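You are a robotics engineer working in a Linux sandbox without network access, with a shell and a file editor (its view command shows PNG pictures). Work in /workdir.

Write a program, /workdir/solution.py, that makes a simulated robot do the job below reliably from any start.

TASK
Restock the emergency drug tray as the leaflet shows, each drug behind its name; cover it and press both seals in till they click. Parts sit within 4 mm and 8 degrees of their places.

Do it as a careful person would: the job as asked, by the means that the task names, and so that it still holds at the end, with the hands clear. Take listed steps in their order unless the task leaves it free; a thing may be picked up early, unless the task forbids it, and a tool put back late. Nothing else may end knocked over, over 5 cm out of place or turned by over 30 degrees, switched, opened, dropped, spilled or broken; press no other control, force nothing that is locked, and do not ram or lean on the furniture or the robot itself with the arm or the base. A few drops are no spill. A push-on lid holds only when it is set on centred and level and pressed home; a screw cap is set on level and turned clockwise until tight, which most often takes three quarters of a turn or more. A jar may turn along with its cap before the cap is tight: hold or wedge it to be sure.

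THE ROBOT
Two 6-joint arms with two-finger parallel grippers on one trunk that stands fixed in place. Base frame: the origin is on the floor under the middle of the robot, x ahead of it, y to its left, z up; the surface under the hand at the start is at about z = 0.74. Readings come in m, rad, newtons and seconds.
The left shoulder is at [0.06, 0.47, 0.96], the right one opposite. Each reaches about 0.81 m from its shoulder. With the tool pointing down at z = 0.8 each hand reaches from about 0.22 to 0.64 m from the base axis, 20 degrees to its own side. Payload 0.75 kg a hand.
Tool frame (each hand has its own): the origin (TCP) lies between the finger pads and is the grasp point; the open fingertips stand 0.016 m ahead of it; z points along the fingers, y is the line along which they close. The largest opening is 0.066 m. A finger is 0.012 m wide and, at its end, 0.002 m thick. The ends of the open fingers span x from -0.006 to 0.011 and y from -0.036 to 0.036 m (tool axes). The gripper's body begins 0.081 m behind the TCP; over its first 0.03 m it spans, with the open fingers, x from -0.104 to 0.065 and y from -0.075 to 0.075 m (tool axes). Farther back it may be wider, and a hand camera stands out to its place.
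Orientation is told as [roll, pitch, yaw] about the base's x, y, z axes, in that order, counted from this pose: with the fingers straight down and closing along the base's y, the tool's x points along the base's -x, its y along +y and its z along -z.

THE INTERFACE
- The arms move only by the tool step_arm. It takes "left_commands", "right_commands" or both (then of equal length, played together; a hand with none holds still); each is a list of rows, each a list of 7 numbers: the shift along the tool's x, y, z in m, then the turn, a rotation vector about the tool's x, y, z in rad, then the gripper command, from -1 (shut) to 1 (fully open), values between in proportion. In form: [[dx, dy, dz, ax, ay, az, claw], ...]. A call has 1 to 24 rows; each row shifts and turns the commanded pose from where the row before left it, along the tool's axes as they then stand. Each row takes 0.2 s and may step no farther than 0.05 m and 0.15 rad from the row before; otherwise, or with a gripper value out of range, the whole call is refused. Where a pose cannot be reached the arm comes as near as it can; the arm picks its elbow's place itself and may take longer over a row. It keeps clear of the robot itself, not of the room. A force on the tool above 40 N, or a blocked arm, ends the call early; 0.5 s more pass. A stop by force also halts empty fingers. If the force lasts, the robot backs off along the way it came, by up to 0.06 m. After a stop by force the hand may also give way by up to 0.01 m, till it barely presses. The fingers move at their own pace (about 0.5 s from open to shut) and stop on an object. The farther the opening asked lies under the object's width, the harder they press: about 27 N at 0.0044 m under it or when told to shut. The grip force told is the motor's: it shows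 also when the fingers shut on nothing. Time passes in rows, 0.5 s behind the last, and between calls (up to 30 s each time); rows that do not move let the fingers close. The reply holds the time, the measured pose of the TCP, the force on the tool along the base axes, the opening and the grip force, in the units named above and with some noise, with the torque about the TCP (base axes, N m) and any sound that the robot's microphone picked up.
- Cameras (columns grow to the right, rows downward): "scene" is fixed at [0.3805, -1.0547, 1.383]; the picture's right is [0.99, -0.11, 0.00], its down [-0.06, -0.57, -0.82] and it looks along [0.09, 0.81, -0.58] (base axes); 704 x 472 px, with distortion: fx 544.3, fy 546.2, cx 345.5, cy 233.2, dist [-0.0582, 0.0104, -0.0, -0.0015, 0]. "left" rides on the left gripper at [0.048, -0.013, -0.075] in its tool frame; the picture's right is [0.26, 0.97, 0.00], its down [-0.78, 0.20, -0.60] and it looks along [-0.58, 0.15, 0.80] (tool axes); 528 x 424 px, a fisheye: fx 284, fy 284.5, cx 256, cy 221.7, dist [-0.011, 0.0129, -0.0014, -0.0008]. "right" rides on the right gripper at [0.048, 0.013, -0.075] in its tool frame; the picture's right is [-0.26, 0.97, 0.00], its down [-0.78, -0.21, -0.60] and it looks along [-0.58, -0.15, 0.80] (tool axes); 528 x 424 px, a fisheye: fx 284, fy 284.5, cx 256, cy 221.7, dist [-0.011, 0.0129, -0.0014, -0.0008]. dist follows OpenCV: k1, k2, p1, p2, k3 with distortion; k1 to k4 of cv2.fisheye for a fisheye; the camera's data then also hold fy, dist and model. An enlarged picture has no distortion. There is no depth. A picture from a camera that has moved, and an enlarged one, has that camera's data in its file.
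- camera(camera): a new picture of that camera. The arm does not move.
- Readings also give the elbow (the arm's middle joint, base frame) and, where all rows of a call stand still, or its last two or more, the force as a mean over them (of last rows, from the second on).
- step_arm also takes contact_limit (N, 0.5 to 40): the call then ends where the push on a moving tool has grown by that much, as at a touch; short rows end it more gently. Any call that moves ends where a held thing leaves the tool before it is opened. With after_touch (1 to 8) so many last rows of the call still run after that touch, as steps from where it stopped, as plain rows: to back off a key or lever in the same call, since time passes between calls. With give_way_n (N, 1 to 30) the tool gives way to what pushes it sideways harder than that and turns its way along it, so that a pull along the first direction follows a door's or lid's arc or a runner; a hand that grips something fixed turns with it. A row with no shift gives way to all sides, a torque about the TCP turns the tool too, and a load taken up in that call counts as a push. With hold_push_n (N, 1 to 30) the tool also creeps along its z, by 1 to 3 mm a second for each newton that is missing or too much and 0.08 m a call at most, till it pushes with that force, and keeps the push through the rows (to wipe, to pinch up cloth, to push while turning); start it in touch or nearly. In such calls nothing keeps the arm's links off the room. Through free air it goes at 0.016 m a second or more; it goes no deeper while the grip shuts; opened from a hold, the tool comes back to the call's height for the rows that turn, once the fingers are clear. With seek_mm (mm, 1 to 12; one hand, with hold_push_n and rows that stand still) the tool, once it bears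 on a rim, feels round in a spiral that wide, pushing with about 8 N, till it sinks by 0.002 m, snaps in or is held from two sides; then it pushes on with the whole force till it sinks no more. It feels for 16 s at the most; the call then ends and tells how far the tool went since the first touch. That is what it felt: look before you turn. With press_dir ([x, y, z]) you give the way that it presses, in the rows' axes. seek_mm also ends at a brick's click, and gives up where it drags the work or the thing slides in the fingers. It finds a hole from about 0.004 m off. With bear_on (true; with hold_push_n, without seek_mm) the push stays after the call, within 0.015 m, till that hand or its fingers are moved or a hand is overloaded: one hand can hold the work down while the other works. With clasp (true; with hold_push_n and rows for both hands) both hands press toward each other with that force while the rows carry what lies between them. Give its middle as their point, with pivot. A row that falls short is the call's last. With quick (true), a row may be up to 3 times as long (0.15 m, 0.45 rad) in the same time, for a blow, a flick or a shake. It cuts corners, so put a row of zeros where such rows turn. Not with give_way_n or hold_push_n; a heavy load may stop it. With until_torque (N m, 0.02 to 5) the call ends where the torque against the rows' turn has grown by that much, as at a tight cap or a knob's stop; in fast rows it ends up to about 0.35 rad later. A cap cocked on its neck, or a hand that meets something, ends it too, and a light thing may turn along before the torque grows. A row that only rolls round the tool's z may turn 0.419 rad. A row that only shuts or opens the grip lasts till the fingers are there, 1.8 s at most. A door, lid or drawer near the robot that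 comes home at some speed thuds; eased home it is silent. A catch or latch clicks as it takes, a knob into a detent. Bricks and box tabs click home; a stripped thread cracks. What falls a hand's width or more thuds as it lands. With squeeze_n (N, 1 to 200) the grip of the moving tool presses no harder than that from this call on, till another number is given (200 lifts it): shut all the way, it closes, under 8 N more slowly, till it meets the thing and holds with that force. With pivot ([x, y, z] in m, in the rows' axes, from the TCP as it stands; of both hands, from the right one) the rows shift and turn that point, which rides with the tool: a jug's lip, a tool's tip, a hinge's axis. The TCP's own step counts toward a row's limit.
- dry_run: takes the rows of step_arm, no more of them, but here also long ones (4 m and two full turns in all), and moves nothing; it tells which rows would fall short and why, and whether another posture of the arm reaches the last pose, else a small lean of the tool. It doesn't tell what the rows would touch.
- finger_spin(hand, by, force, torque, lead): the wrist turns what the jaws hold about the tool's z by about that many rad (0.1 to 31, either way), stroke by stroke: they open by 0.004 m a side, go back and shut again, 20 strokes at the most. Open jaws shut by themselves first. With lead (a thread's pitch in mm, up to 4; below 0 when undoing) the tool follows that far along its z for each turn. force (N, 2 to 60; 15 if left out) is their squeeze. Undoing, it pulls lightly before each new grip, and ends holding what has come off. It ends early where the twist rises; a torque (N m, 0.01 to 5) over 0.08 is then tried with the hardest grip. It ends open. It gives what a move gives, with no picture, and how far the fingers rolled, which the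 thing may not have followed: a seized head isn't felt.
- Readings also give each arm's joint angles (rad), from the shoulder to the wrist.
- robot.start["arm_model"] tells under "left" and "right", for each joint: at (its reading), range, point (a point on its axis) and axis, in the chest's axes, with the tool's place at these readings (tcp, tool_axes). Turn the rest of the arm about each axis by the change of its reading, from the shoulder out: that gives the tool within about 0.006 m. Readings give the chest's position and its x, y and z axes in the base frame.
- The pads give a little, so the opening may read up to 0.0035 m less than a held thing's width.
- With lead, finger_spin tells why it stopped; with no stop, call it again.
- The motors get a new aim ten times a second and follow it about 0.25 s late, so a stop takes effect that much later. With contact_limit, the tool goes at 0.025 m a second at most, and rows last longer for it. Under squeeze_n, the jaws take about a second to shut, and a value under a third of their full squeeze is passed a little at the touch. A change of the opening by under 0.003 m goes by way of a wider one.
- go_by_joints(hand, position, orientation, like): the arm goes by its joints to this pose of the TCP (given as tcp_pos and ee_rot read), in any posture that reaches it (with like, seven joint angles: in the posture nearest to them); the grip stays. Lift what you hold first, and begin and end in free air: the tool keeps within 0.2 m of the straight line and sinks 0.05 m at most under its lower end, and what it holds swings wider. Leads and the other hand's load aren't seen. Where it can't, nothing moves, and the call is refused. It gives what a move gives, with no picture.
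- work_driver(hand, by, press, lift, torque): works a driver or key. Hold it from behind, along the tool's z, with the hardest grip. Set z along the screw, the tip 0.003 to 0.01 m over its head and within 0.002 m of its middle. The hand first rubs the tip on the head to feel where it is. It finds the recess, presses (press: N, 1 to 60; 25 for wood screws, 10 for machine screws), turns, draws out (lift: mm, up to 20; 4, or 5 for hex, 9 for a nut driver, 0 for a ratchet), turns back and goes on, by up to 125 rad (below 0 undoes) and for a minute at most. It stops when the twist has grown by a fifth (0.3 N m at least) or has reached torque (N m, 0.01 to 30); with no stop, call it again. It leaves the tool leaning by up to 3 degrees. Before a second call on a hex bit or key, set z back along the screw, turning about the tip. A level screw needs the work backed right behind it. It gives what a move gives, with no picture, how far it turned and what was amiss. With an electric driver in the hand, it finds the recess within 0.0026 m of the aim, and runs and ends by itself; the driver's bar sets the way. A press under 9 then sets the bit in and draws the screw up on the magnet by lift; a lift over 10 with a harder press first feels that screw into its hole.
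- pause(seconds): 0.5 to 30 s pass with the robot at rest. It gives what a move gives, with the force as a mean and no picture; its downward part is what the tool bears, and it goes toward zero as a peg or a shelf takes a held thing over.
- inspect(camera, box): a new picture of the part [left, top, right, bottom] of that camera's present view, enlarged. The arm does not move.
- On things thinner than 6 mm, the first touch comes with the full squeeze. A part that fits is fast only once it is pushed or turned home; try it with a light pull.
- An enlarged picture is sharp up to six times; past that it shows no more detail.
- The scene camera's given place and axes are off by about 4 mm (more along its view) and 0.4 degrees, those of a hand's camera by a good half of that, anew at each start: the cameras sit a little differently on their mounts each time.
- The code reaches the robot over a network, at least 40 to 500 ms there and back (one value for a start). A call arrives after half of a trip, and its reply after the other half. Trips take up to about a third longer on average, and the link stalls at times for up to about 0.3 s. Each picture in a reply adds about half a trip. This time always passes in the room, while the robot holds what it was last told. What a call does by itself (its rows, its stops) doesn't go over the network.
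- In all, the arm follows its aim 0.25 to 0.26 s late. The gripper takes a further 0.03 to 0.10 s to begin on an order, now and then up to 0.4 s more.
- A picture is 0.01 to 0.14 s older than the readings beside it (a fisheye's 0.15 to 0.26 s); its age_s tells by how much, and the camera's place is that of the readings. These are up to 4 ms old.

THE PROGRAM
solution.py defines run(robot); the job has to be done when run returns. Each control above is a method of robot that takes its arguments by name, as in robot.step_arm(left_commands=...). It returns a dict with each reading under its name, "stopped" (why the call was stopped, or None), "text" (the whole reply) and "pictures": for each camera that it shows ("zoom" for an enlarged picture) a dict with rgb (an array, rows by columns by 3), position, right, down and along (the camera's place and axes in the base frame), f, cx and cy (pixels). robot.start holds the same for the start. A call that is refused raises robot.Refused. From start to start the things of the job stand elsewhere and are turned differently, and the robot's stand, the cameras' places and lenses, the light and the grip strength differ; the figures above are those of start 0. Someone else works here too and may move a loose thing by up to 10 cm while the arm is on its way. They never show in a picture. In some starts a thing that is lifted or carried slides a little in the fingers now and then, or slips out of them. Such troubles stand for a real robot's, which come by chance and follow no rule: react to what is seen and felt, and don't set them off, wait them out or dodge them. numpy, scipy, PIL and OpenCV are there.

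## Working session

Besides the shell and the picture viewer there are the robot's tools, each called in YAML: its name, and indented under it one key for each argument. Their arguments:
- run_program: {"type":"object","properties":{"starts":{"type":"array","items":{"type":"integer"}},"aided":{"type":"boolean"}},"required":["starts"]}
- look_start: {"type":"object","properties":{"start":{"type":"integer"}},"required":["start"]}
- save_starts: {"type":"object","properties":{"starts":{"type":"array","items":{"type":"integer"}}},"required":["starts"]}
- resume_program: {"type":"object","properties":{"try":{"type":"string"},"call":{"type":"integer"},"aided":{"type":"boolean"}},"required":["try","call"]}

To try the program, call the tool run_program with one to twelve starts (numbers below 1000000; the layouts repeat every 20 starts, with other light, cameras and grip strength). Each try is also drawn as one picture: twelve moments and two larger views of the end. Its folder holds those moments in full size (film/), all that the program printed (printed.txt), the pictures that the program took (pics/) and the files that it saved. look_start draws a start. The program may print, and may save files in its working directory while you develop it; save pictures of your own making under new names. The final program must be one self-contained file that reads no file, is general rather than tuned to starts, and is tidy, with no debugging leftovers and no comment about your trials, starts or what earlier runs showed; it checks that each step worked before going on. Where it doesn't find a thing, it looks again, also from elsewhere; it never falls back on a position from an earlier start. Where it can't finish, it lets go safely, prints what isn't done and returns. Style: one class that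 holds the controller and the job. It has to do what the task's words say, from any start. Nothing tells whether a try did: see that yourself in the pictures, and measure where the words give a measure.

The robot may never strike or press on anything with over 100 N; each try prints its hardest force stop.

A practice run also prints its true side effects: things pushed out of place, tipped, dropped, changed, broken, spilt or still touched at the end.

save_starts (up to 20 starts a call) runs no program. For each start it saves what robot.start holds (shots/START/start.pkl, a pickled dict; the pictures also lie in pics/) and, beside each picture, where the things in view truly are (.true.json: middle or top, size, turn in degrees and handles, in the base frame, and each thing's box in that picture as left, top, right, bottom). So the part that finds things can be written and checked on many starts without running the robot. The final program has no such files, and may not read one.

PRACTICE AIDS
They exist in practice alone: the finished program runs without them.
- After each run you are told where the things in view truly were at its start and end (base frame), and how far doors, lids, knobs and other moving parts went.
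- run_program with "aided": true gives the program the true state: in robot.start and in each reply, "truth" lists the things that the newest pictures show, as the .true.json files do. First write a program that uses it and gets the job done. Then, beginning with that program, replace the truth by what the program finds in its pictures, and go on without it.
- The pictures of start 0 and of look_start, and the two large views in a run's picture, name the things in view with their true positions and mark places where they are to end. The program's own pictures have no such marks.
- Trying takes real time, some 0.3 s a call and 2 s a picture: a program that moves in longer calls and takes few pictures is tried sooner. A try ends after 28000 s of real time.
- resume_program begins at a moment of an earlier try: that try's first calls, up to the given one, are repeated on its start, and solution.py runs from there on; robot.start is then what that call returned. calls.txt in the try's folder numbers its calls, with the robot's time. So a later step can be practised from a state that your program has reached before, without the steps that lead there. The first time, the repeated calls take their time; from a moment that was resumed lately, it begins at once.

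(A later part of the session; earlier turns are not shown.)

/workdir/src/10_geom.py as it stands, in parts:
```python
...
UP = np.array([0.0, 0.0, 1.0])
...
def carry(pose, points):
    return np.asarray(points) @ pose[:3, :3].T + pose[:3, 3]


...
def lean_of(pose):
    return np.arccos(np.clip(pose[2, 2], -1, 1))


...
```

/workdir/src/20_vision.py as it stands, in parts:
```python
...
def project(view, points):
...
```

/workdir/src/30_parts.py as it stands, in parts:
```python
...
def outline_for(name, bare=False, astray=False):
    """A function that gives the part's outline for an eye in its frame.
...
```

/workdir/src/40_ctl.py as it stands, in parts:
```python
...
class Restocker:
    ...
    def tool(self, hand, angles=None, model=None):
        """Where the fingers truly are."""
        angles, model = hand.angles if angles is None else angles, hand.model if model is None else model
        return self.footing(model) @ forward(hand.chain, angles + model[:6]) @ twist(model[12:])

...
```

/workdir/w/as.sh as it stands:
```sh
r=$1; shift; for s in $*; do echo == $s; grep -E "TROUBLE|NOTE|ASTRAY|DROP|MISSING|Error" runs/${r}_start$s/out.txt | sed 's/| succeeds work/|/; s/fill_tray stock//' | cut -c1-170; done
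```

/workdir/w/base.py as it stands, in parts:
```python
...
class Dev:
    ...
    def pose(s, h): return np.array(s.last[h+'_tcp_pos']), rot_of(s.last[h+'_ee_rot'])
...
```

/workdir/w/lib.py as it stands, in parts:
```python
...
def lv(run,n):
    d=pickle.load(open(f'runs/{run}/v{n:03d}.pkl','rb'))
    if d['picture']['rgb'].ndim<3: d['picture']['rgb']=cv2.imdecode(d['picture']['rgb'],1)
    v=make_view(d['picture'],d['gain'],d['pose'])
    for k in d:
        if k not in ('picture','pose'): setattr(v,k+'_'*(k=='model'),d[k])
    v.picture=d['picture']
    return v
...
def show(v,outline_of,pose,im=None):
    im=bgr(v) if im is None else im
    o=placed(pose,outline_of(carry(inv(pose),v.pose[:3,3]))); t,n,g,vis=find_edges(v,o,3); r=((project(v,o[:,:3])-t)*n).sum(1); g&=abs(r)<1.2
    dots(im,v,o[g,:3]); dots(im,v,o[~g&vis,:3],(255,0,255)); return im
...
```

run_program:
  starts: [4,5,44,6,28,30,2,31]
  aided: true

```text
start 4: the program ran to its end; ended at 332 s after 147 calls; force stops 0; side effects: crash large1 is still touched; picture: runs/025_start4/film.png
truly, at the start (base frame, m): emergency drug tray middle [0.479, -0.244, 0.757], turned -88.0 degrees; adrenaline vial middle [0.383, -0.026, 0.772], turned -115.0 degrees; adrenaline vial middle [0.328, 0.028, 0.772], turned -78.0 degrees; adrenaline vial middle [0.438, 0.082, 0.772], turned -91.0 degrees; atropine vial middle [0.383, 0.136, 0.772], turned -104.0 degrees; atropine vial middle [0.438, -0.026, 0.772], turned -67.0 degrees; atropine vial middle [0.328, 0.136, 0.772], turned -80.0 degrees; naloxone vial middle [0.383, 0.082, 0.772], turned -93.0 degrees; naloxone vial middle [0.438, 0.028, 0.772], turned -106.0 degrees; amiodarone vial middle [0.328, -0.026, 0.772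], turned -69.0 degrees; amiodarone vial middle [0.438, 0.136, 0.772], turned -82.0 degrees; lidocaine vial middle [0.328, 0.082, 0.772], turned -95.0 degrees; lidocaine vial middle [0.383, 0.028, 0.772], turned -108.0 degrees; glucose vial middle [0.503, 0.127, 0.782], turned -98.0 degrees; calcium carton middle [0.573, 0.125, 0.779], turned -85.0 degrees; glucose vial middle [0.503, 0.052, 0.782], turned -78.0 degrees
truly, at the end (base frame, m): emergency drug tray middle [0.479, -0.244, 0.757], turned -88.0 degrees; adrenaline vial middle [0.383, -0.026, 0.772], turned -115.0 degrees; adrenaline vial middle [0.328, 0.028, 0.772], turned -78.0 degrees; adrenaline vial middle [0.438, 0.082, 0.772], turned -91.0 degrees; atropine vial middle [0.383, 0.136, 0.772], turned -104.0 degrees; atropine vial middle [0.438, -0.026, 0.772], turned -67.0 degrees; atropine vial middle [0.328, 0.136, 0.772], turned -80.0 degrees; naloxone vial middle [0.383, 0.082, 0.772], turned -93.0 degrees; naloxone vial middle [0.438, 0.028, 0.772], turned -106.0 degrees; amiodarone vial middle [0.328, -0.026, 0.772], turned -69.0 degrees; amiodarone vial middle [0.438, 0.136, 0.772], turned -82.0 degrees; lidocaine vial middle [0.328, 0.082, 0.772], turned -95.0 degrees; lidocaine vial middle [0.383, 0.028, 0.772], turned -108.0 degrees; glucose vial middle [0.532, -0.144, 0.79], turned -97.0 degrees; calcium carton middle [0.573, 0.126, 0.779], turned -85.0 degrees; glucose vial middle [0.304, 0.267, 1.003], turned -121.0 degrees
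Trouble: the glucose slipped out of the fingers
Trouble: the glucose cannot be made out between the fingers
Trouble: the glucose cannot be made out between the fingers
Trouble: the glucose cannot be made out between the fingers
Trouble: the glucose cannot be made out between the fingers
Trouble: the glucose cannot be made out between the fingers
Not done: glucose into its pocket, calcium into its pocket, magnesium into its pocket, naloxone into its pocket, naloxone into its pocket, amiodarone into its pocket, amiodarone into its pocket, lidocaine into its pocket, lidocaine into its pocket, adrenaline into its pocket, adrenaline into its pocket, adrenaline into its pocket, atropine into its pocket, atropine into its pocket, atropine into its pocket, the cover onto the tray, a seal into its lug, a seal into its lug

start 5: the program ran to its end; ended at 309 s after 187 calls; force stops 0; side effects: none; picture: runs/025_start5/film.png
truly, at the start (base frame, m): emergency drug tray middle [0.447, -0.264, 0.757], turned -76.0 degrees; adrenaline vial middle [0.383, -0.026, 0.772], turned -115.0 degrees; adrenaline vial middle [0.328, 0.028, 0.772], turned -78.0 degrees; adrenaline vial middle [0.438, 0.082, 0.772], turned -91.0 degrees; atropine vial middle [0.383, 0.136, 0.772], turned -104.0 degrees; atropine vial middle [0.438, -0.026, 0.772], turned -67.0 degrees; atropine vial middle [0.328, 0.136, 0.772], turned -80.0 degrees; naloxone vial middle [0.383, 0.082, 0.772], turned -93.0 degrees; naloxone vial middle [0.438, 0.028, 0.772], turned -106.0 degrees; amiodarone vial middle [0.328, -0.026, 0.772], turned -69.0 degrees; amiodarone vial middle [0.438, 0.136, 0.772], turned -82.0 degrees; lidocaine vial middle [0.328, 0.082, 0.772], turned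 -95.0 degrees; lidocaine vial middle [0.383, 0.028, 0.772], turned -108.0 degrees; glucose vial middle [0.503, 0.127, 0.782], turned -98.0 degrees; calcium carton middle [0.573, 0.125, 0.779], turned -85.0 degrees; glucose vial middle [0.503, 0.052, 0.782], turned -78.0 degrees
truly, at the end (base frame, m): emergency drug tray middle [0.447, -0.264, 0.757], turned -76.0 degrees; adrenaline vial middle [0.382, -0.026, 0.772], turned -115.0 degrees; adrenaline vial middle [0.327, 0.028, 0.772], turned -78.0 degrees; adrenaline vial middle [0.438, 0.081, 0.772], turned -91.0 degrees; atropine vial middle [0.383, 0.136, 0.772], turned -104.0 degrees; atropine vial middle [0.437, -0.027, 0.772], turned -67.0 degrees; atropine vial middle [0.328, 0.136, 0.772], turned -80.0 degrees; naloxone vial middle [0.383, 0.082, 0.772], turned -93.0 degrees; naloxone vial middle [0.437, 0.027, 0.772], turned -106.0 degrees; amiodarone vial middle [0.327, -0.026, 0.772], turned -69.0 degrees; amiodarone vial middle [0.438, 0.135, 0.772], turned -82.0 degrees; lidocaine vial middle [0.328, 0.082, 0.772], turned -95.0 degrees; lidocaine vial middle [0.382, 0.028, 0.772], turned -108.0 degrees; glucose vial middle [0.494, -0.218, 0.79], turned -84.0 degrees; calcium carton middle [0.51, -0.284, 0.787], turned -76.0 degrees; glucose vial middle [0.477, -0.156, 0.79], turned -64.0 degrees
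Trouble: the glucose slipped out of the fingers
stopped with 4 stocked

start 44: the program ran to its end; ended at 356 s after 207 calls; force stops 0; side effects: none; picture: runs/025_start44/film.png
truly, at the start (base frame, m): emergency drug tray middle [0.479, -0.244, 0.757], turned -88.0 degrees; adrenaline vial middle [0.383, -0.026, 0.772], turned -115.0 degrees; adrenaline vial middle [0.328, 0.028, 0.772], turned -78.0 degrees; adrenaline vial middle [0.438, 0.082, 0.772], turned -91.0 degrees; atropine vial middle [0.383, 0.136, 0.772], turned -104.0 degrees; atropine vial middle [0.438, -0.026, 0.772], turned -67.0 degrees; atropine vial middle [0.328, 0.136, 0.772], turned -80.0 degrees; naloxone vial middle [0.383, 0.082, 0.772], turned -93.0 degrees; naloxone vial middle [0.438, 0.028, 0.772], turned -106.0 degrees; amiodarone vial middle [0.328, -0.026, 0.772], turned -69.0 degrees; amiodarone vial middle [0.438, 0.136, 0.772], turned -82.0 degrees; lidocaine vial middle [0.328, 0.082, 0.772], turned -95.0 degrees; lidocaine vial middle [0.383, 0.028, 0.772], turned -108.0 degrees; glucose vial middle [0.503, 0.127, 0.782], turned -98.0 degrees; calcium carton middle [0.573, 0.125, 0.779], turned -85.0 degrees; glucose vial middle [0.503, 0.052, 0.782], turned -78.0 degrees
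truly, at the end (base frame, m): emergency drug tray middle [0.479, -0.244, 0.757], turned -88.0 degrees; adrenaline vial middle [0.383, -0.026, 0.772], turned -115.0 degrees; adrenaline vial middle [0.328, 0.028, 0.772], turned -78.0 degrees; adrenaline vial middle [0.438, 0.082, 0.772], turned -91.0 degrees; atropine vial middle [0.383, 0.136, 0.772], turned -104.0 degrees; atropine vial middle [0.438, -0.026, 0.772], turned -67.0 degrees; atropine vial middle [0.328, 0.136, 0.772], turned -80.0 degrees; naloxone vial middle [0.383, 0.082, 0.772], turned -93.0 degrees; naloxone vial middle [0.438, 0.028, 0.772], turned -106.0 degrees; amiodarone vial middle [0.328, -0.026, 0.772], turned -69.0 degrees; amiodarone vial middle [0.438, 0.136, 0.772], turned -82.0 degrees; lidocaine vial middle [0.328, 0.082, 0.772], turned -95.0 degrees; lidocaine vial middle [0.383, 0.028, 0.772], turned -108.0 degrees; glucose vial middle [0.536, -0.208, 0.79], turned -97.0 degrees; calcium carton middle [0.537, -0.276, 0.787], turned 91.0 degrees; glucose vial middle [0.532, -0.144, 0.79], turned -77.0 degrees
Trouble: the left hand cannot reach [0.57 0.12 0.86]
Trouble: the calcium slipped out of the fingers
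stopped with 4 stocked

start 6: the program ran to its end; ended at 467 s after 232 calls; force stops 0; side effects: none; picture: runs/025_start6/film.png
truly, at the start (base frame, m): emergency drug tray middle [0.46, -0.252, 0.757], turned -90.0 degrees; adrenaline vial middle [0.383, -0.026, 0.772], turned -115.0 degrees; adrenaline vial middle [0.328, 0.028, 0.772], turned -78.0 degrees; adrenaline vial middle [0.438, 0.082, 0.772], turned -91.0 degrees; atropine vial middle [0.383, 0.136, 0.772], turned -104.0 degrees; atropine vial middle [0.438, -0.026, 0.772], turned -67.0 degrees; atropine vial middle [0.328, 0.136, 0.772], turned -80.0 degrees; naloxone vial middle [0.383, 0.082, 0.772], turned -93.0 degrees; naloxone vial middle [0.438, 0.028, 0.772], turned -106.0 degrees; amiodarone vial middle [0.328, -0.026, 0.772], turned -69.0 degrees; amiodarone vial middle [0.438, 0.136, 0.772], turned -82.0 degrees; lidocaine vial middle [0.328, 0.082, 0.772], turned -95.0 degrees; lidocaine vial middle [0.383, 0.028, 0.772], turned -108.0 degrees; glucose vial middle [0.503, 0.127, 0.782], turned -98.0 degrees; calcium carton middle [0.573, 0.125, 0.779], turned -85.0 degrees; glucose vial middle [0.503, 0.052, 0.782], turned -78.0 degrees
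truly, at the end (base frame, m): emergency drug tray middle [0.46, -0.252, 0.757], turned -90.0 degrees; adrenaline vial middle [0.383, -0.026, 0.772], turned -115.0 degrees; adrenaline vial middle [0.328, 0.028, 0.772], turned -78.0 degrees; adrenaline vial middle [0.438, 0.082, 0.772], turned -91.0 degrees; atropine vial middle [0.383, 0.136, 0.772], turned -104.0 degrees; atropine vial middle [0.438, -0.026, 0.772], turned -67.0 degrees; atropine vial middle [0.328, 0.136, 0.772], turned -80.0 degrees; naloxone vial middle [0.383, 0.082, 0.772], turned -93.0 degrees; naloxone vial middle [0.438, 0.028, 0.772], turned -106.0 degrees; amiodarone vial middle [0.328, -0.026, 0.772], turned -69.0 degrees; amiodarone vial middle [0.438, 0.136, 0.772], turned -82.0 degrees; lidocaine vial middle [0.328, 0.082, 0.772], turned -95.0 degrees; lidocaine vial middle [0.383, 0.028, 0.772], turned -108.0 degrees; glucose vial middle [0.516, -0.218, 0.79], turned -98.0 degrees; calcium carton middle [0.25, -0.081, 0.753], turned -92.0 degrees; glucose vial middle [0.517, -0.153, 0.79], turned -68.0 degrees
Trouble: the calcium slipped out of the fingers
Trouble: something is in the right hand's way
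Trouble: something is in the right hand's way
Trouble: the calcium is no longer where it was
Not done: calcium into its pocket, magnesium into its pocket, naloxone into its pocket, naloxone into its pocket, amiodarone into its pocket, amiodarone into its pocket, lidocaine into its pocket, lidocaine into its pocket, adrenaline into its pocket, adrenaline into its pocket, adrenaline into its pocket, atropine into its pocket, atropine into its pocket, atropine into its pocket, the cover onto the tray, a seal into its lug, a seal into its lug

start 28: the program ran to its end; ended at 392 s after 213 calls; force stops 0; side effects: none; picture: runs/025_start28/film.png
truly, at the start (base frame, m): emergency drug tray middle [0.451, -0.27, 0.757], turned -92.0 degrees; adrenaline vial middle [0.383, -0.026, 0.772], turned -115.0 degrees; adrenaline vial middle [0.328, 0.028, 0.772], turned -78.0 degrees; adrenaline vial middle [0.438, 0.082, 0.772], turned -91.0 degrees; atropine vial middle [0.383, 0.136, 0.772], turned -104.0 degrees; atropine vial middle [0.438, -0.026, 0.772], turned -67.0 degrees; atropine vial middle [0.328, 0.136, 0.772], turned -80.0 degrees; naloxone vial middle [0.383, 0.082, 0.772], turned -93.0 degrees; naloxone vial middle [0.438, 0.028, 0.772], turned -106.0 degrees; amiodarone vial middle [0.328, -0.026, 0.772], turned -69.0 degrees; amiodarone vial middle [0.438, 0.136, 0.772], turned -82.0 degrees; lidocaine vial middle [0.328, 0.082, 0.772], turned -95.0 degrees; lidocaine vial middle [0.383, 0.028, 0.772], turned -108.0 degrees; glucose vial middle [0.503, 0.127, 0.782], turned -98.0 degrees; calcium carton middle [0.573, 0.125, 0.779], turned -85.0 degrees; glucose vial middle [0.503, 0.052, 0.782], turned -78.0 degrees
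truly, at the end (base frame, m): emergency drug tray middle [0.451, -0.27, 0.757], turned -92.0 degrees; adrenaline vial middle [0.383, -0.026, 0.772], turned -115.0 degrees; adrenaline vial middle [0.328, 0.028, 0.772], turned -78.0 degrees; adrenaline vial middle [0.438, 0.082, 0.772], turned -91.0 degrees; atropine vial middle [0.383, 0.136, 0.772], turned -104.0 degrees; atropine vial middle [0.438, -0.026, 0.772], turned -67.0 degrees; atropine vial middle [0.328, 0.136, 0.772], turned -80.0 degrees; naloxone vial middle [0.383, 0.082, 0.772], turned -93.0 degrees; naloxone vial middle [0.438, 0.028, 0.772], turned -106.0 degrees; amiodarone vial middle [0.328, -0.026, 0.772], turned -69.0 degrees; amiodarone vial middle [0.438, 0.136, 0.772], turned -82.0 degrees; lidocaine vial middle [0.328, 0.082, 0.772], turned -95.0 degrees; lidocaine vial middle [0.383, 0.028, 0.772], turned -108.0 degrees; glucose vial middle [0.509, -0.238, 0.79], turned -100.0 degrees; calcium carton middle [0.506, -0.305, 0.787], turned 88.0 degrees; glucose vial middle [0.511, -0.174, 0.79], turned -70.0 degrees
Trouble: the calcium slipped out of the fingers
stopped with 4 stocked

start 30: the program ran to its end; ended at 427 s after 216 calls; force stops 0; side effects: none; picture: runs/025_start30/film.png
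truly, at the start (base frame, m): emergency drug tray middle [0.487, -0.281, 0.757], turned -88.0 degrees; adrenaline vial middle [0.383, -0.026, 0.772], turned -115.0 degrees; adrenaline vial middle [0.328, 0.028, 0.772], turned -78.0 degrees; adrenaline vial middle [0.438, 0.082, 0.772], turned -91.0 degrees; atropine vial middle [0.383, 0.136, 0.772], turned -104.0 degrees; atropine vial middle [0.438, -0.026, 0.772], turned -67.0 degrees; atropine vial middle [0.328, 0.136, 0.772], turned -80.0 degrees; naloxone vial middle [0.383, 0.082, 0.772], turned -93.0 degrees; naloxone vial middle [0.438, 0.028, 0.772], turned -106.0 degrees; amiodarone vial middle [0.328, -0.026, 0.772], turned -69.0 degrees; amiodarone vial middle [0.438, 0.136, 0.772], turned -82.0 degrees; lidocaine vial middle [0.328, 0.082, 0.772], turned -95.0 degrees; lidocaine vial middle [0.383, 0.028, 0.772], turned -108.0 degrees; glucose vial middle [0.503, 0.127, 0.782], turned -98.0 degrees; calcium carton middle [0.573, 0.125, 0.779], turned -85.0 degrees; glucose vial middle [0.503, 0.052, 0.782], turned -78.0 degrees
truly, at the end (base frame, m): emergency drug tray middle [0.487, -0.281, 0.757], turned -88.0 degrees; adrenaline vial middle [0.383, -0.026, 0.772], turned -115.0 degrees; adrenaline vial middle [0.328, 0.028, 0.772], turned -78.0 degrees; adrenaline vial middle [0.438, 0.082, 0.772], turned -91.0 degrees; atropine vial middle [0.383, 0.136, 0.772], turned -104.0 degrees; atropine vial middle [0.438, -0.026, 0.772], turned -67.0 degrees; atropine vial middle [0.328, 0.136, 0.772], turned -80.0 degrees; naloxone vial middle [0.383, 0.082, 0.772], turned -93.0 degrees; naloxone vial middle [0.438, 0.028, 0.772], turned -106.0 degrees; amiodarone vial middle [0.328, -0.026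, 0.772], turned -69.0 degrees; amiodarone vial middle [0.438, 0.136, 0.772], turned -82.0 degrees; lidocaine vial middle [0.328, 0.082, 0.772], turned -95.0 degrees; lidocaine vial middle [0.383, 0.028, 0.772], turned -108.0 degrees; glucose vial middle [0.544, -0.246, 0.79], turned 107.0 degrees; calcium carton middle [0.546, -0.314, 0.787], turned -89.0 degrees; glucose vial middle [0.542, -0.182, 0.79], turned -76.0 degrees
Trouble: the glucose slipped out of the fingers
stopped with 4 stocked

start 2: the program ran to its end; ended at 825 s after 317 calls; force stops 0; side effects: none; picture: runs/025_start2/film.png
truly, at the start (base frame, m): emergency drug tray middle [0.499, -0.261, 0.757], turned -90.0 degrees; adrenaline vial middle [0.383, -0.026, 0.772], turned -115.0 degrees; adrenaline vial middle [0.328, 0.028, 0.772], turned -78.0 degrees; adrenaline vial middle [0.438, 0.082, 0.772], turned -91.0 degrees; atropine vial middle [0.383, 0.136, 0.772], turned -104.0 degrees; atropine vial middle [0.438, -0.026, 0.772], turned -67.0 degrees; atropine vial middle [0.328, 0.136, 0.772], turned -80.0 degrees; naloxone vial middle [0.383, 0.082, 0.772], turned -93.0 degrees; naloxone vial middle [0.438, 0.028, 0.772], turned -106.0 degrees; amiodarone vial middle [0.328, -0.026, 0.772], turned -69.0 degrees; amiodarone vial middle [0.438, 0.136, 0.772], turned -82.0 degrees; lidocaine vial middle [0.328, 0.082, 0.772], turned -95.0 degrees; lidocaine vial middle [0.383, 0.028, 0.772], turned -108.0 degrees; glucose vial middle [0.503, 0.127, 0.782], turned -98.0 degrees; calcium carton middle [0.573, 0.125, 0.779], turned -85.0 degrees; glucose vial middle [0.503, 0.052, 0.782], turned -78.0 degrees
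truly, at the end (base frame, m): emergency drug tray middle [0.499, -0.261, 0.757], turned -90.0 degrees; adrenaline vial middle [0.383, -0.026, 0.772], turned -115.0 degrees; adrenaline vial middle [0.328, 0.028, 0.772], turned -78.0 degrees; adrenaline vial middle [0.438, 0.081, 0.772], turned -91.0 degrees; atropine vial middle [0.383, 0.136, 0.772], turned -104.0 degrees; atropine vial middle [0.438, -0.027, 0.772], turned -67.0 degrees; atropine vial middle [0.328, 0.136, 0.772], turned -80.0 degrees; naloxone vial middle [0.383, 0.082, 0.772], turned -93.0 degrees; naloxone vial middle [0.438, 0.027, 0.772], turned -106.0 degrees; amiodarone vial middle [0.328, -0.026, 0.772], turned -69.0 degrees; amiodarone vial middle [0.438, 0.135, 0.772], turned -82.0 degrees; lidocaine vial middle [0.328, 0.082, 0.772], turned -95.0 degrees; lidocaine vial middle [0.383, 0.028, 0.772], turned -108.0 degrees; glucose vial middle [0.556, -0.226, 0.79], turned -53.0 degrees; calcium carton middle [0.676, 0.087, 0.753], turned -98.0 degrees; glucose vial middle [0.557, -0.163, 0.79], turned -77.0 degrees
Trouble: the glucose slipped out of the fingers
Trouble: something is in the left hand's way
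Trouble: the calcium slipped out of the fingers
Trouble: the fingers did not close on the calcium
Trouble: no hand can take the calcium to its place
Trouble: no hand can take the calcium to its place
Not done: calcium into its pocket, magnesium into its pocket, naloxone into its pocket, naloxone into its pocket, amiodarone into its pocket, amiodarone into its pocket, lidocaine into its pocket, lidocaine into its pocket, adrenaline into its pocket, adrenaline into its pocket, adrenaline into its pocket, atropine into its pocket, atropine into its pocket, atropine into its pocket, the cover onto the tray, a seal into its lug, a seal into its lug

start 31: the program ran to its end; ended at 316 s after 187 calls; force stops 0; side effects: none; picture: runs/025_start31/film.png
truly, at the start (base frame, m): emergency drug tray middle [0.502, -0.246, 0.757], turned -89.0 degrees; adrenaline vial middle [0.383, -0.026, 0.772], turned -115.0 degrees; adrenaline vial middle [0.328, 0.028, 0.772], turned -78.0 degrees; adrenaline vial middle [0.438, 0.082, 0.772], turned -91.0 degrees; atropine vial middle [0.383, 0.136, 0.772], turned -104.0 degrees; atropine vial middle [0.438, -0.026, 0.772], turned -67.0 degrees; atropine vial middle [0.328, 0.136, 0.772], turned -80.0 degrees; naloxone vial middle [0.383, 0.082, 0.772], turned -93.0 degrees; naloxone vial middle [0.438, 0.028, 0.772], turned -106.0 degrees; amiodarone vial middle [0.328, -0.026, 0.772], turned -69.0 degrees; amiodarone vial middle [0.438, 0.136, 0.772], turned -82.0 degrees; lidocaine vial middle [0.328, 0.082, 0.772], turned -95.0 degrees; lidocaine vial middle [0.383, 0.028, 0.772], turned -108.0 degrees; glucose vial middle [0.503, 0.127, 0.782], turned -98.0 degrees; calcium carton middle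 [0.573, 0.125, 0.779], turned -85.0 degrees; glucose vial middle [0.503, 0.052, 0.782], turned -78.0 degrees
truly, at the end (base frame, m): emergency drug tray middle [0.502, -0.246, 0.757], turned -89.0 degrees; adrenaline vial middle [0.382, -0.026, 0.772], turned -115.0 degrees; adrenaline vial middle [0.327, 0.028, 0.772], turned -78.0 degrees; adrenaline vial middle [0.437, 0.082, 0.772], turned -91.0 degrees; atropine vial middle [0.382, 0.136, 0.772], turned -104.0 degrees; atropine vial middle [0.437, -0.026, 0.772], turned -67.0 degrees; atropine vial middle [0.327, 0.136, 0.772], turned -80.0 degrees; naloxone vial middle [0.382, 0.082, 0.772], turned -93.0 degrees; naloxone vial middle [0.437, 0.028, 0.772], turned -106.0 degrees; amiodarone vial middle [0.327, -0.026, 0.772], turned -69.0 degrees; amiodarone vial middle [0.437, 0.136, 0.772], turned -82.0 degrees; lidocaine vial middle [0.327, 0.082, 0.772], turned -95.0 degrees; lidocaine vial middle [0.382, 0.028, 0.772], turned -108.0 degrees; glucose vial middle [0.559, -0.212, 0.79], turned -97.0 degrees; calcium carton middle [0.559, -0.28, 0.787], turned -89.0 degrees; glucose vial middle [0.557, -0.148, 0.79], turned -87.0 degrees
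Trouble: the glucose slipped out of the fingers
stopped with 4 stocked
```

```bash
cd /workdir; sh w/as.sh 025 4 5 44 6 2 | cut -c1-190; grep -B6 "TROUBLE the left hand cannot" runs/025_start44/out.txt | cut -c1-200; grep -A1 "seize ASTRAY" runs/025_start4/out.txt; grep " load " runs/025_start4/out.txt; grep -B3 "in the right hand's way" runs/025_start6/out.txt | cut -c1-200
```

```text
== 4
[ 32 t71 v12] DROP glucose right 56.1 8.7 134 0.18
[ 36 t77 v12] TROUBLE the glucose slipped out of the fingers |  fetch grip play
[ 68 t149 v26]   ASTRAY look glucose True [533.8  68.  769.9] lean 114 head 35 worth 32 [-4.9  3.5 -4.7] [ 0.8  3.1 -0.1]
[ 68 t149 v26] ASTRAY glucose [533.8  68.  769.9] lean 114 head 35 worth 32
[110 t262 v33]   ASTRAY look glucose True [533.8  67.9 770.4] lean 112 head 38 worth 47 [ 0.9 -1.5 -0.1] [-2.4 -2.  -0.6]
[117 t278 v33] seize ASTRAY left glucose [507.   47.  783.9] tilt 0.44 head 0.74 gap 40.7 moved [-0.1  1.  -0.6]
[122 t287 v34] TROUBLE the glucose cannot be made out between the fingers |  fetch move_on set_down match_load
[128 t298 v35] TROUBLE the glucose cannot be made out between the fingers | free_hands set_down match_load
[134 t308 v36] TROUBLE the glucose cannot be made out between the fingers | free_hands set_down match_load
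[139 t316 v37] TROUBLE the glucose cannot be made out between the fingers | free_hands set_down match_load
[144 t325 v38] TROUBLE the glucose cannot be made out between the fingers | succeeds free_hands set_down match_load
== 5
[ 71 t126 v18] DROP glucose right 31.2 8.4 163 0.1
[ 75 t129 v18] TROUBLE the glucose slipped out of the fingers |  fetch grip play
== 44
[ 97 t170 v21] DROP calcium left 48.4 5.4 305 0.31
[ 98 t171 v21] TROUBLE the left hand cannot reach [0.57 0.12 0.86] | succeeds go angles_for
[101 t174 v21] TROUBLE the calcium slipped out of the fingers |  fetch move_on grip play
[120 t206 v29]   ASTRAY look calcium True [518.9 116.5 766.5] lean 89 head 178 worth 136 [17.3 55.1 32. ] [89.5 -0.7 -0.1]
[123 t216 v30]   ASTRAY look calcium True [519.4 115.1 766.4] lean 89 head 178 worth 129 [ 1.2 -0.6 -0.5] [-0.9  0.3  0.1]
[128 t224 v30] seize ASTRAY left calcium [552.4 114.2 765.6] tilt -0.39 head 3.11 gap 37.0 moved [ 0.3  0.  -0.9]
[133 t236 v30] NOTE None ['the left wrist leant on something, up to 9 N']
[135 t237 v31] NOTE None ["left hand out of reach, approached as far as the arm can: row 3 (row 3: the arm would meet the robot's body; short by 0.004 m and 0.0 rad)", 't
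[136 t238 v31] NOTE None ['the left wrist leant on something, up to 10 N']
[137 t240 v31] NOTE None ['the left wrist leant on something, up to 9 N']
[137 t240 v31]   ASTRAY set down [305.6 -98.5 740. ] lean 0 tilt 1.18 head -0.54
== 6
[105 t203 v23] DROP calcium right 44.7 10.4 53 0.19
[109 t208 v23] TROUBLE the calcium slipped out of the fingers |  fetch grip play
[140 t271 v37]   ASTRAY look calcium True [253.6 -82.4 752.7] lean 89 head 178 worth 158 [ 0.9 -1.7 -1. ] [1.  0.9 1.4]
[140 t271 v37] ASTRAY calcium [253.6 -82.4 752.7] lean 89 head 178 worth 158
[146 t289 v39]   ASTRAY look calcium True [254.2 -82.9 752.7] lean 90 head 177 worth 46 [ 0.7  0.2 -0.6] [ 0.3 -0.3 -0.5]
[147 t291 v39] NOTE None ["right hand out of reach, approached as far as the arm can: row 3 (row 3: the arm would meet the robot's body; short by 0.013 m and 0.0 rad)"]
[148 t292 v39] NOTE None ["right hand out of reach, approached as far as the arm can: row 1 (row 1: the arm would meet the robot's body; short by 0.034 m and 0.035 rad)"]
[149 t293 v39] NOTE None ["right hand out of reach, approached as far as the arm can: row 1 (row 1: the arm would meet the robot's body; short by 0.034 m and 0.017 rad)"]
[149 t293 v39] TROUBLE something is in the right hand's way |  fetch move_on pick reach_down home_in
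[182 t358 v53]   ASTRAY look calcium True [253.5 -82.7 752.7] lean 89 head 178 worth 158 [ 0.4 -1.1  0.4] [-2.  -0.4  1.6]
[182 t358 v53] ASTRAY calcium [253.5 -82.7 752.7] lean 89 head 178 worth 158
[188 t376 v55]   ASTRAY look calcium True [254.5 -82.7 752.7] lean 89 head 177 worth 42 [ 0.1  0.1 -1. ] [ 0.1 -0.3 -0.6]
[189 t378 v55] NOTE None ["right hand out of reach, approached as far as the arm can: row 3 (row 3: the arm would meet the robot's body; short by 0.015 m and 0.0 rad)"]
[190 t379 v55] NOTE None ["right hand out of reach, approached as far as the arm can: row 1 (row 1: the arm would meet the robot's body; short by 0.033 m and 0.035 rad)"]
[191 t380 v55] NOTE None ["right hand out of reach, approached as far as the arm can: row 1 (row 1: the arm would meet the robot's body; short by 0.033 m and 0.017 rad)"]
[191 t380 v55] TROUBLE something is in the right hand's way |  fetch move_on pick reach_down home_in
[224 t445 v69]   ASTRAY look calcium True [253.4 -82.5 752.7] lean 89 head 178 worth 158 [ 0.3 -1.2  0.6] [-2.2 -0.4  1.5]
[224 t445 v69] ASTRAY calcium [253.4 -82.5 752.7] lean 89 head 178 worth 158
[230 t462 v71] TROUBLE the calcium is no longer where it was |  fetch move_on pick look_again
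== 2
[ 53 t109 v16] DROP glucose left 47.9 6.6 308 0.35
[ 57 t114 v16] TROUBLE the glucose slipped out of the fingers |  fetch move_on grip play
[ 90 t196 v30]   ASTRAY look calcium True [622.6 134.  756.2] lean 97 head 7 worth 141 [-1.7 -2.7  3.7] [-0.3  0.4 -0.3]
[ 92 t199 v31]   ASTRAY look glucose True [560.9  95.1 761. ] lean 75 head 19 worth 10 [12.7 -7.   4.5] [ -2.3 -16.1  -0. ]
[ 92 t199 v31] ASTRAY calcium [622.6 134.  756.2] lean 97 head 7 worth 141
[ 92 t199 v31] ASTRAY glucose [560.9  95.1 761. ] lean 75 head 19 worth 10
[ 96 t236 v33]   ASTRAY look glucose True [561.   95.5 761. ] lean 77 head 16 worth 15 [-1.1  2.1  0.2] [ 2.7  1.9 -0.4]
[101 t247 v33] TROUBLE something is in the left hand's way |  fetch move_on pick reach_down home_in
[135 t331 v47]   ASTRAY look calcium True [622.8 134.  756.2] lean 97 head 7 worth 140 [-2.1 -3.2  4.9] [-0.4  0.5 -0.5]
[137 t334 v48]   ASTRAY look glucose True [561.6  94.8 761. ] lean 74 head 19 worth 10 [13.  -7.4  4.4] [ -3.  -17.2  -0. ]
[137 t334 v48] ASTRAY calcium [622.8 134.  756.2] lean 97 head 7 worth 140
[137 t334 v48] ASTRAY glucose [561.6  94.8 761. ] lean 74 head 19 worth 10
[141 t372 v50]   ASTRAY look glucose True [552.1  92.7 766.4] lean 94 head 14 worth 10 [-20.7   4.4  -5.3] [ 5.3 20.4  0.3]
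[143 t401 v51]   ASTRAY look glucose True [552.8  93.  766.1] lean 94 head 15 worth 15 [ 0.7 -0.5  0.8] [-0.9 -0.7 -0. ]
[148 t412 v51] seize ASTRAY left glucose [517.4  83.7 768.4] tilt 0.42 head 0.05 gap 41.3 moved [-0.8  0.7 -1.3]
[156 t428 v52]   ASTRAY set down [269.6 -77.4 761. ] lean 90 tilt 0.4 head -0.33
[159 t440 v53]   ASTRAY look glucose True [303.7 -88.6 761. ] lean 87 head -16 worth 23 [ 1.8 -1.1 -0.7] [ 0.1 -2.8 -0.4]
[164 t450 v53] seize ASTRAY right glucose [268.6 -78.2 759.2] tilt -0.47 head -0.29 gap 40.3 moved [ 0.  -0.2 -0.4]
[172 t468 v54]   ASTRAY set down [ 307.2 -161.4  740. ] lean 0 tilt 1.1 head -1.56
[194 t523 v58]   ASTRAY look calcium True [622.6 133.9 757.3] lean 97 head 7 worth 119 [ 0.   1.3 -0.3] [ 0.5 -0.1 -0.3]
[199 t534 v58] seize ASTRAY left calcium [590.1 130.  761.5] tilt 0.35 head -0.09 gap 37.6 moved [ 0.6 -1.  -0.8]
[201 t538 v58] NOTE stopped in row 7 (left hand): the held thing left the tool; the commanded pose is now the measured one ['stopped in row 7 (left hand): the held thing 
[201 t538 v58] TROUBLE the calcium slipped out of the fingers |  fetch move_on set_down travel rise go play
[234 t610 v72]   ASTRAY look calcium True [614.5 133.2 757.3] lean 98 head -5 worth 179 [-4.4  1.4 -3.6] [ 0.6  0.9 -0.3]
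[234 t610 v72] ASTRAY calcium [614.5 133.2 757.3] lean 98 head -5 worth 179
[238 t632 v74]   ASTRAY look calcium True [615.  133.2 757.4] lean 98 head -5 worth 160 [0.1 0.2 0.5] [ 0.1 -0.1 -0.4]
[244 t644 v74] TROUBLE the fingers did not close on the calcium |  fetch move_on pick seize
[278 t718 v88]   ASTRAY look calcium True [674.8  92.4 752.9] lean 90 head -8 worth 171 [-0.4 -0.4  1. ] [-0.2  0.3  0.1]
[278 t718 v88] ASTRAY calcium [674.8  92.4 752.9] lean 90 head -8 worth 171
[280 t722 v89] TROUBLE no hand can take the calcium to its place |  fetch
[313 t805 v103]   ASTRAY look calcium True [675.   92.6 753.1] lean 90 head -8 worth 172 [-0.1 -0.3  1.4] [-0.1  0.3  0.1]
[313 t805 v103] ASTRAY calcium [675.   92.6 753.1] lean 90 head -8 worth 172
[315 t810 v104] TROUBLE no hand can take the calcium to its place |  fetch
[ 85 t152 v20] inserted glucose head 0.9
[ 86 t153 v20]   glide [0.8 1.  1.3] F [1.5, -0.5, 4.4]
[ 94 t167 v21]   home [-0.3 -3.6  2.2] [-1.1  0.3 -1. ]
[ 95 t168 v21]   glide [-0.8  0.7 -3.1] F [-2.3, 1.2, 2.8]
[ 96 t169 v21] seize left calcium [570.5 121.  745.5] tilt 0.37 head 0.07 gap 37.0 moved [-0.  -0.  -0.2]
[ 97 t170 v21] DROP calcium left 48.4 5.4 305 0.31
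[ 98 t171 v21] TROUBLE the left hand cannot reach [0.57 0.12 0.86] | succeeds go angles_for
[117 t278 v33] seize ASTRAY left glucose [507.   47.  783.9] tilt 0.44 head 0.74 gap 40.7 moved [-0.1  1.  -0.6]
[122 t287 v34]   load 37 58 0.35 [0. 0. 0.] [0. 0. 0.]
[ 84 t183 v29]   load 1 121 0.94 [1.  1.  0.5] [-0.3 -0.5 -0. ]
[ 99 t215 v31]   load 1 124 0.98 [-0.1 -0.1 -0.1] [ 0.2  0.1 -0. ]
[101 t218 v32]   load 1 122 0.96 [ 0.  0. -0.] [ 0. -0.  0.]
[122 t287 v34]   load 37 58 0.35 [0. 0. 0.] [0. 0. 0.]
[128 t298 v35]   load 37 38 0.23 [0. 0. 0.] [0. 0. 0.]
[134 t308 v36]   load 37 37 0.22 [0. 0. 0.] [0. 0. 0.]
[139 t316 v37]   load 37 38 0.23 [0. 0. 0.] [0. 0. 0.]
[144 t325 v38]   load 37 35 0.19 [0. 0. 0.] [0. 0. 0.]
[148 t292 v39] NOTE None ["right hand out of reach, approached as far as the arm can: row 1 (row 1: the arm would meet the robot's body; short by 0.034 m and 0.035 rad)"]
[149 t293 v39] NOTE None ["right hand out of reach, approached as far as the arm can: row 1 (row 1: the arm would meet the robot's body; short by 0.034 m and 0.017 rad)"]
[149 t293 v39]   home [ 2.2  5.5 45.4] [ 2.2  5.3 45.2]
[149 t293 v39] TROUBLE something is in the right hand's way | succeeds work fill_tray stock fetch move_on pick reach_down home_in
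--
[190 t379 v55] NOTE None ["right hand out of reach, approached as far as the arm can: row 1 (row 1: the arm would meet the robot's body; short by 0.033 m and 0.035 rad)"]
[191 t380 v55] NOTE None ["right hand out of reach, approached as far as the arm can: row 1 (row 1: the arm would meet the robot's body; short by 0.033 m and 0.017 rad)"]
[191 t380 v55]   home [ 1.3 -0.1 42.6] [ 1.1 -0.  42.6]
[191 t380 v55] TROUBLE something is in the right hand's way | succeeds work fill_tray stock fetch move_on pick reach_down home_in
```

```bash
cd /workdir; cat > w/t7.py <<'EOF'
exec(open('w/off.py').read())
ims=[]
for run,n in (('025_start4',26),('025_start4',33),('025_start4',34),('025_start2',31),('025_start2',33),('025_start2',51),('025_start2',53),('025_start2',52)):
    v=lv(run,n)
    if v.load: pose=v.tool@v.hold
    else:
        w=lv(run,n+1); c=[p for nm,p in w.loose if nm=='glucose' and lean_of(p)>.5] or [p for nm,p in v.loose if nm=='glucose' and lean_of(p)>.5]; pose=c[0]
    im=show(v,outline_for('glucose',True,True),pose); c=project(v,carry(pose,.036*UP)); s=np.linalg.norm(project(v,carry(pose,.036*UP)+.055*v.pose[:3,0])-c)
    M=np.array([[225/s,0,225-225/s*c[0]],[0,225/s,225-225/s*c[1]]]); ims.append(cv2.warpAffine(im,M,(450,450)))
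cv2.imwrite('w/a.png',np.vstack([np.hstack(ims[:4]),np.hstack(ims[4:])]))
EOF
timeout 200 python3 w/t7.py
```

```text
(no output)
```

View /workdir/w/a.png

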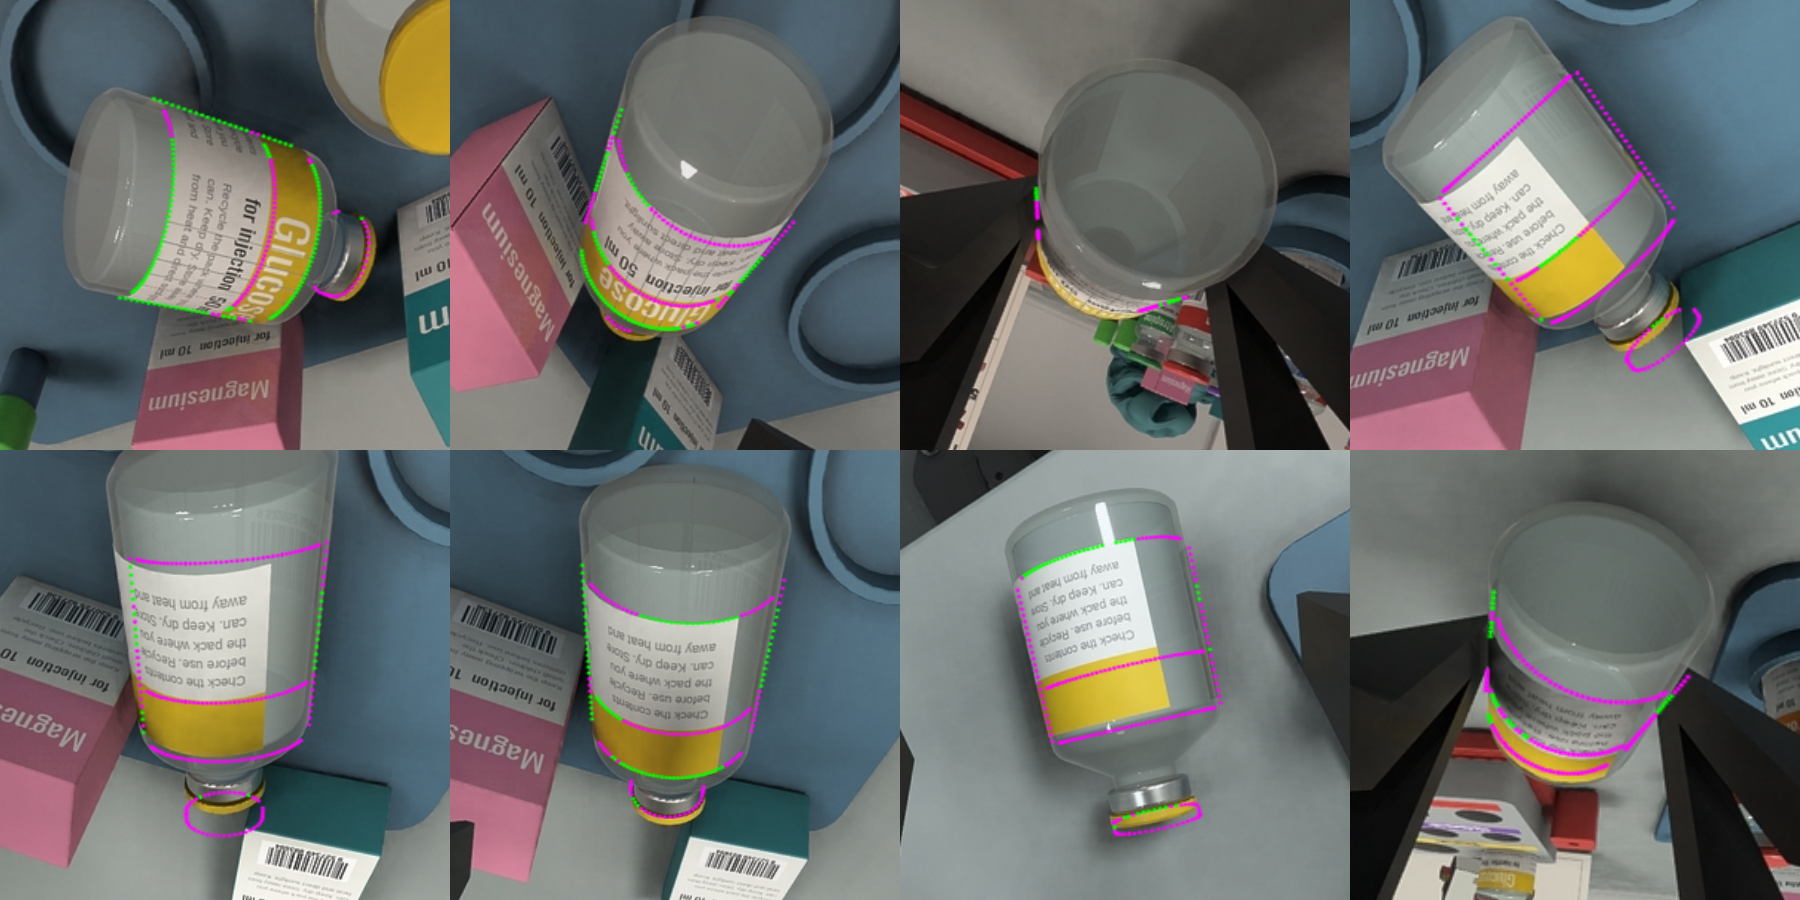

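```bash
cd /workdir && ls && ls src w && wc -l src/*.py && cat mk.sh
```

```text
__pycache__
mk.sh
pics
runs
shots
solution.py
src
start0
w
src:
10_geom.py
20_vision.py
30_parts.py
40_ctl.py

w:
a.png
a7.py
a8.py
a9.py
an1.py
an2.py
an3.py
an4.py
an5.py
an6.py
as.sh
b.png
b2.py
base.py
bias.py
body.py
c.png
c1.py
c2.py
c3.py
c4.py
c5.py
c6.py
c7.py
c8.py
c9.py
cont.py
ctl_v2.py
dev.py
drop.py
e1.py
ed.py
exp.py
exp2.py
exp3.py
exp4.py
exp5.py
full.py
gl.py
ins.py
keep_019.py
kin.py
lagfit.py
lg.py
lib.py
ly.py
ly2.py
ly3.py
m1.py
m2.py
m3.py
m4.py
m5.py
m6.py
m7.py
m8.py
m9.py
mont.py
off.py
old_ctl.py
plan.py
rect.py
res.py
scenes0.png
scenes12.png
scenes16.png
scenes4.png
scenes8.png
sd.py
src_019
sum.sh
t1.py
t2.py
t3.py
t4.py
t5.py
t6.py
t7.py
tmp.py
tr.py
vis.py
  127 src/10_geom.py
  313 src/20_vision.py
  231 src/30_parts.py
  972 src/40_ctl.py
 1643 total
cat src/[1-9]*.py w/dev.py w/${1:-exp}.py > solution.py && python3 -m py_compile solution.py
```

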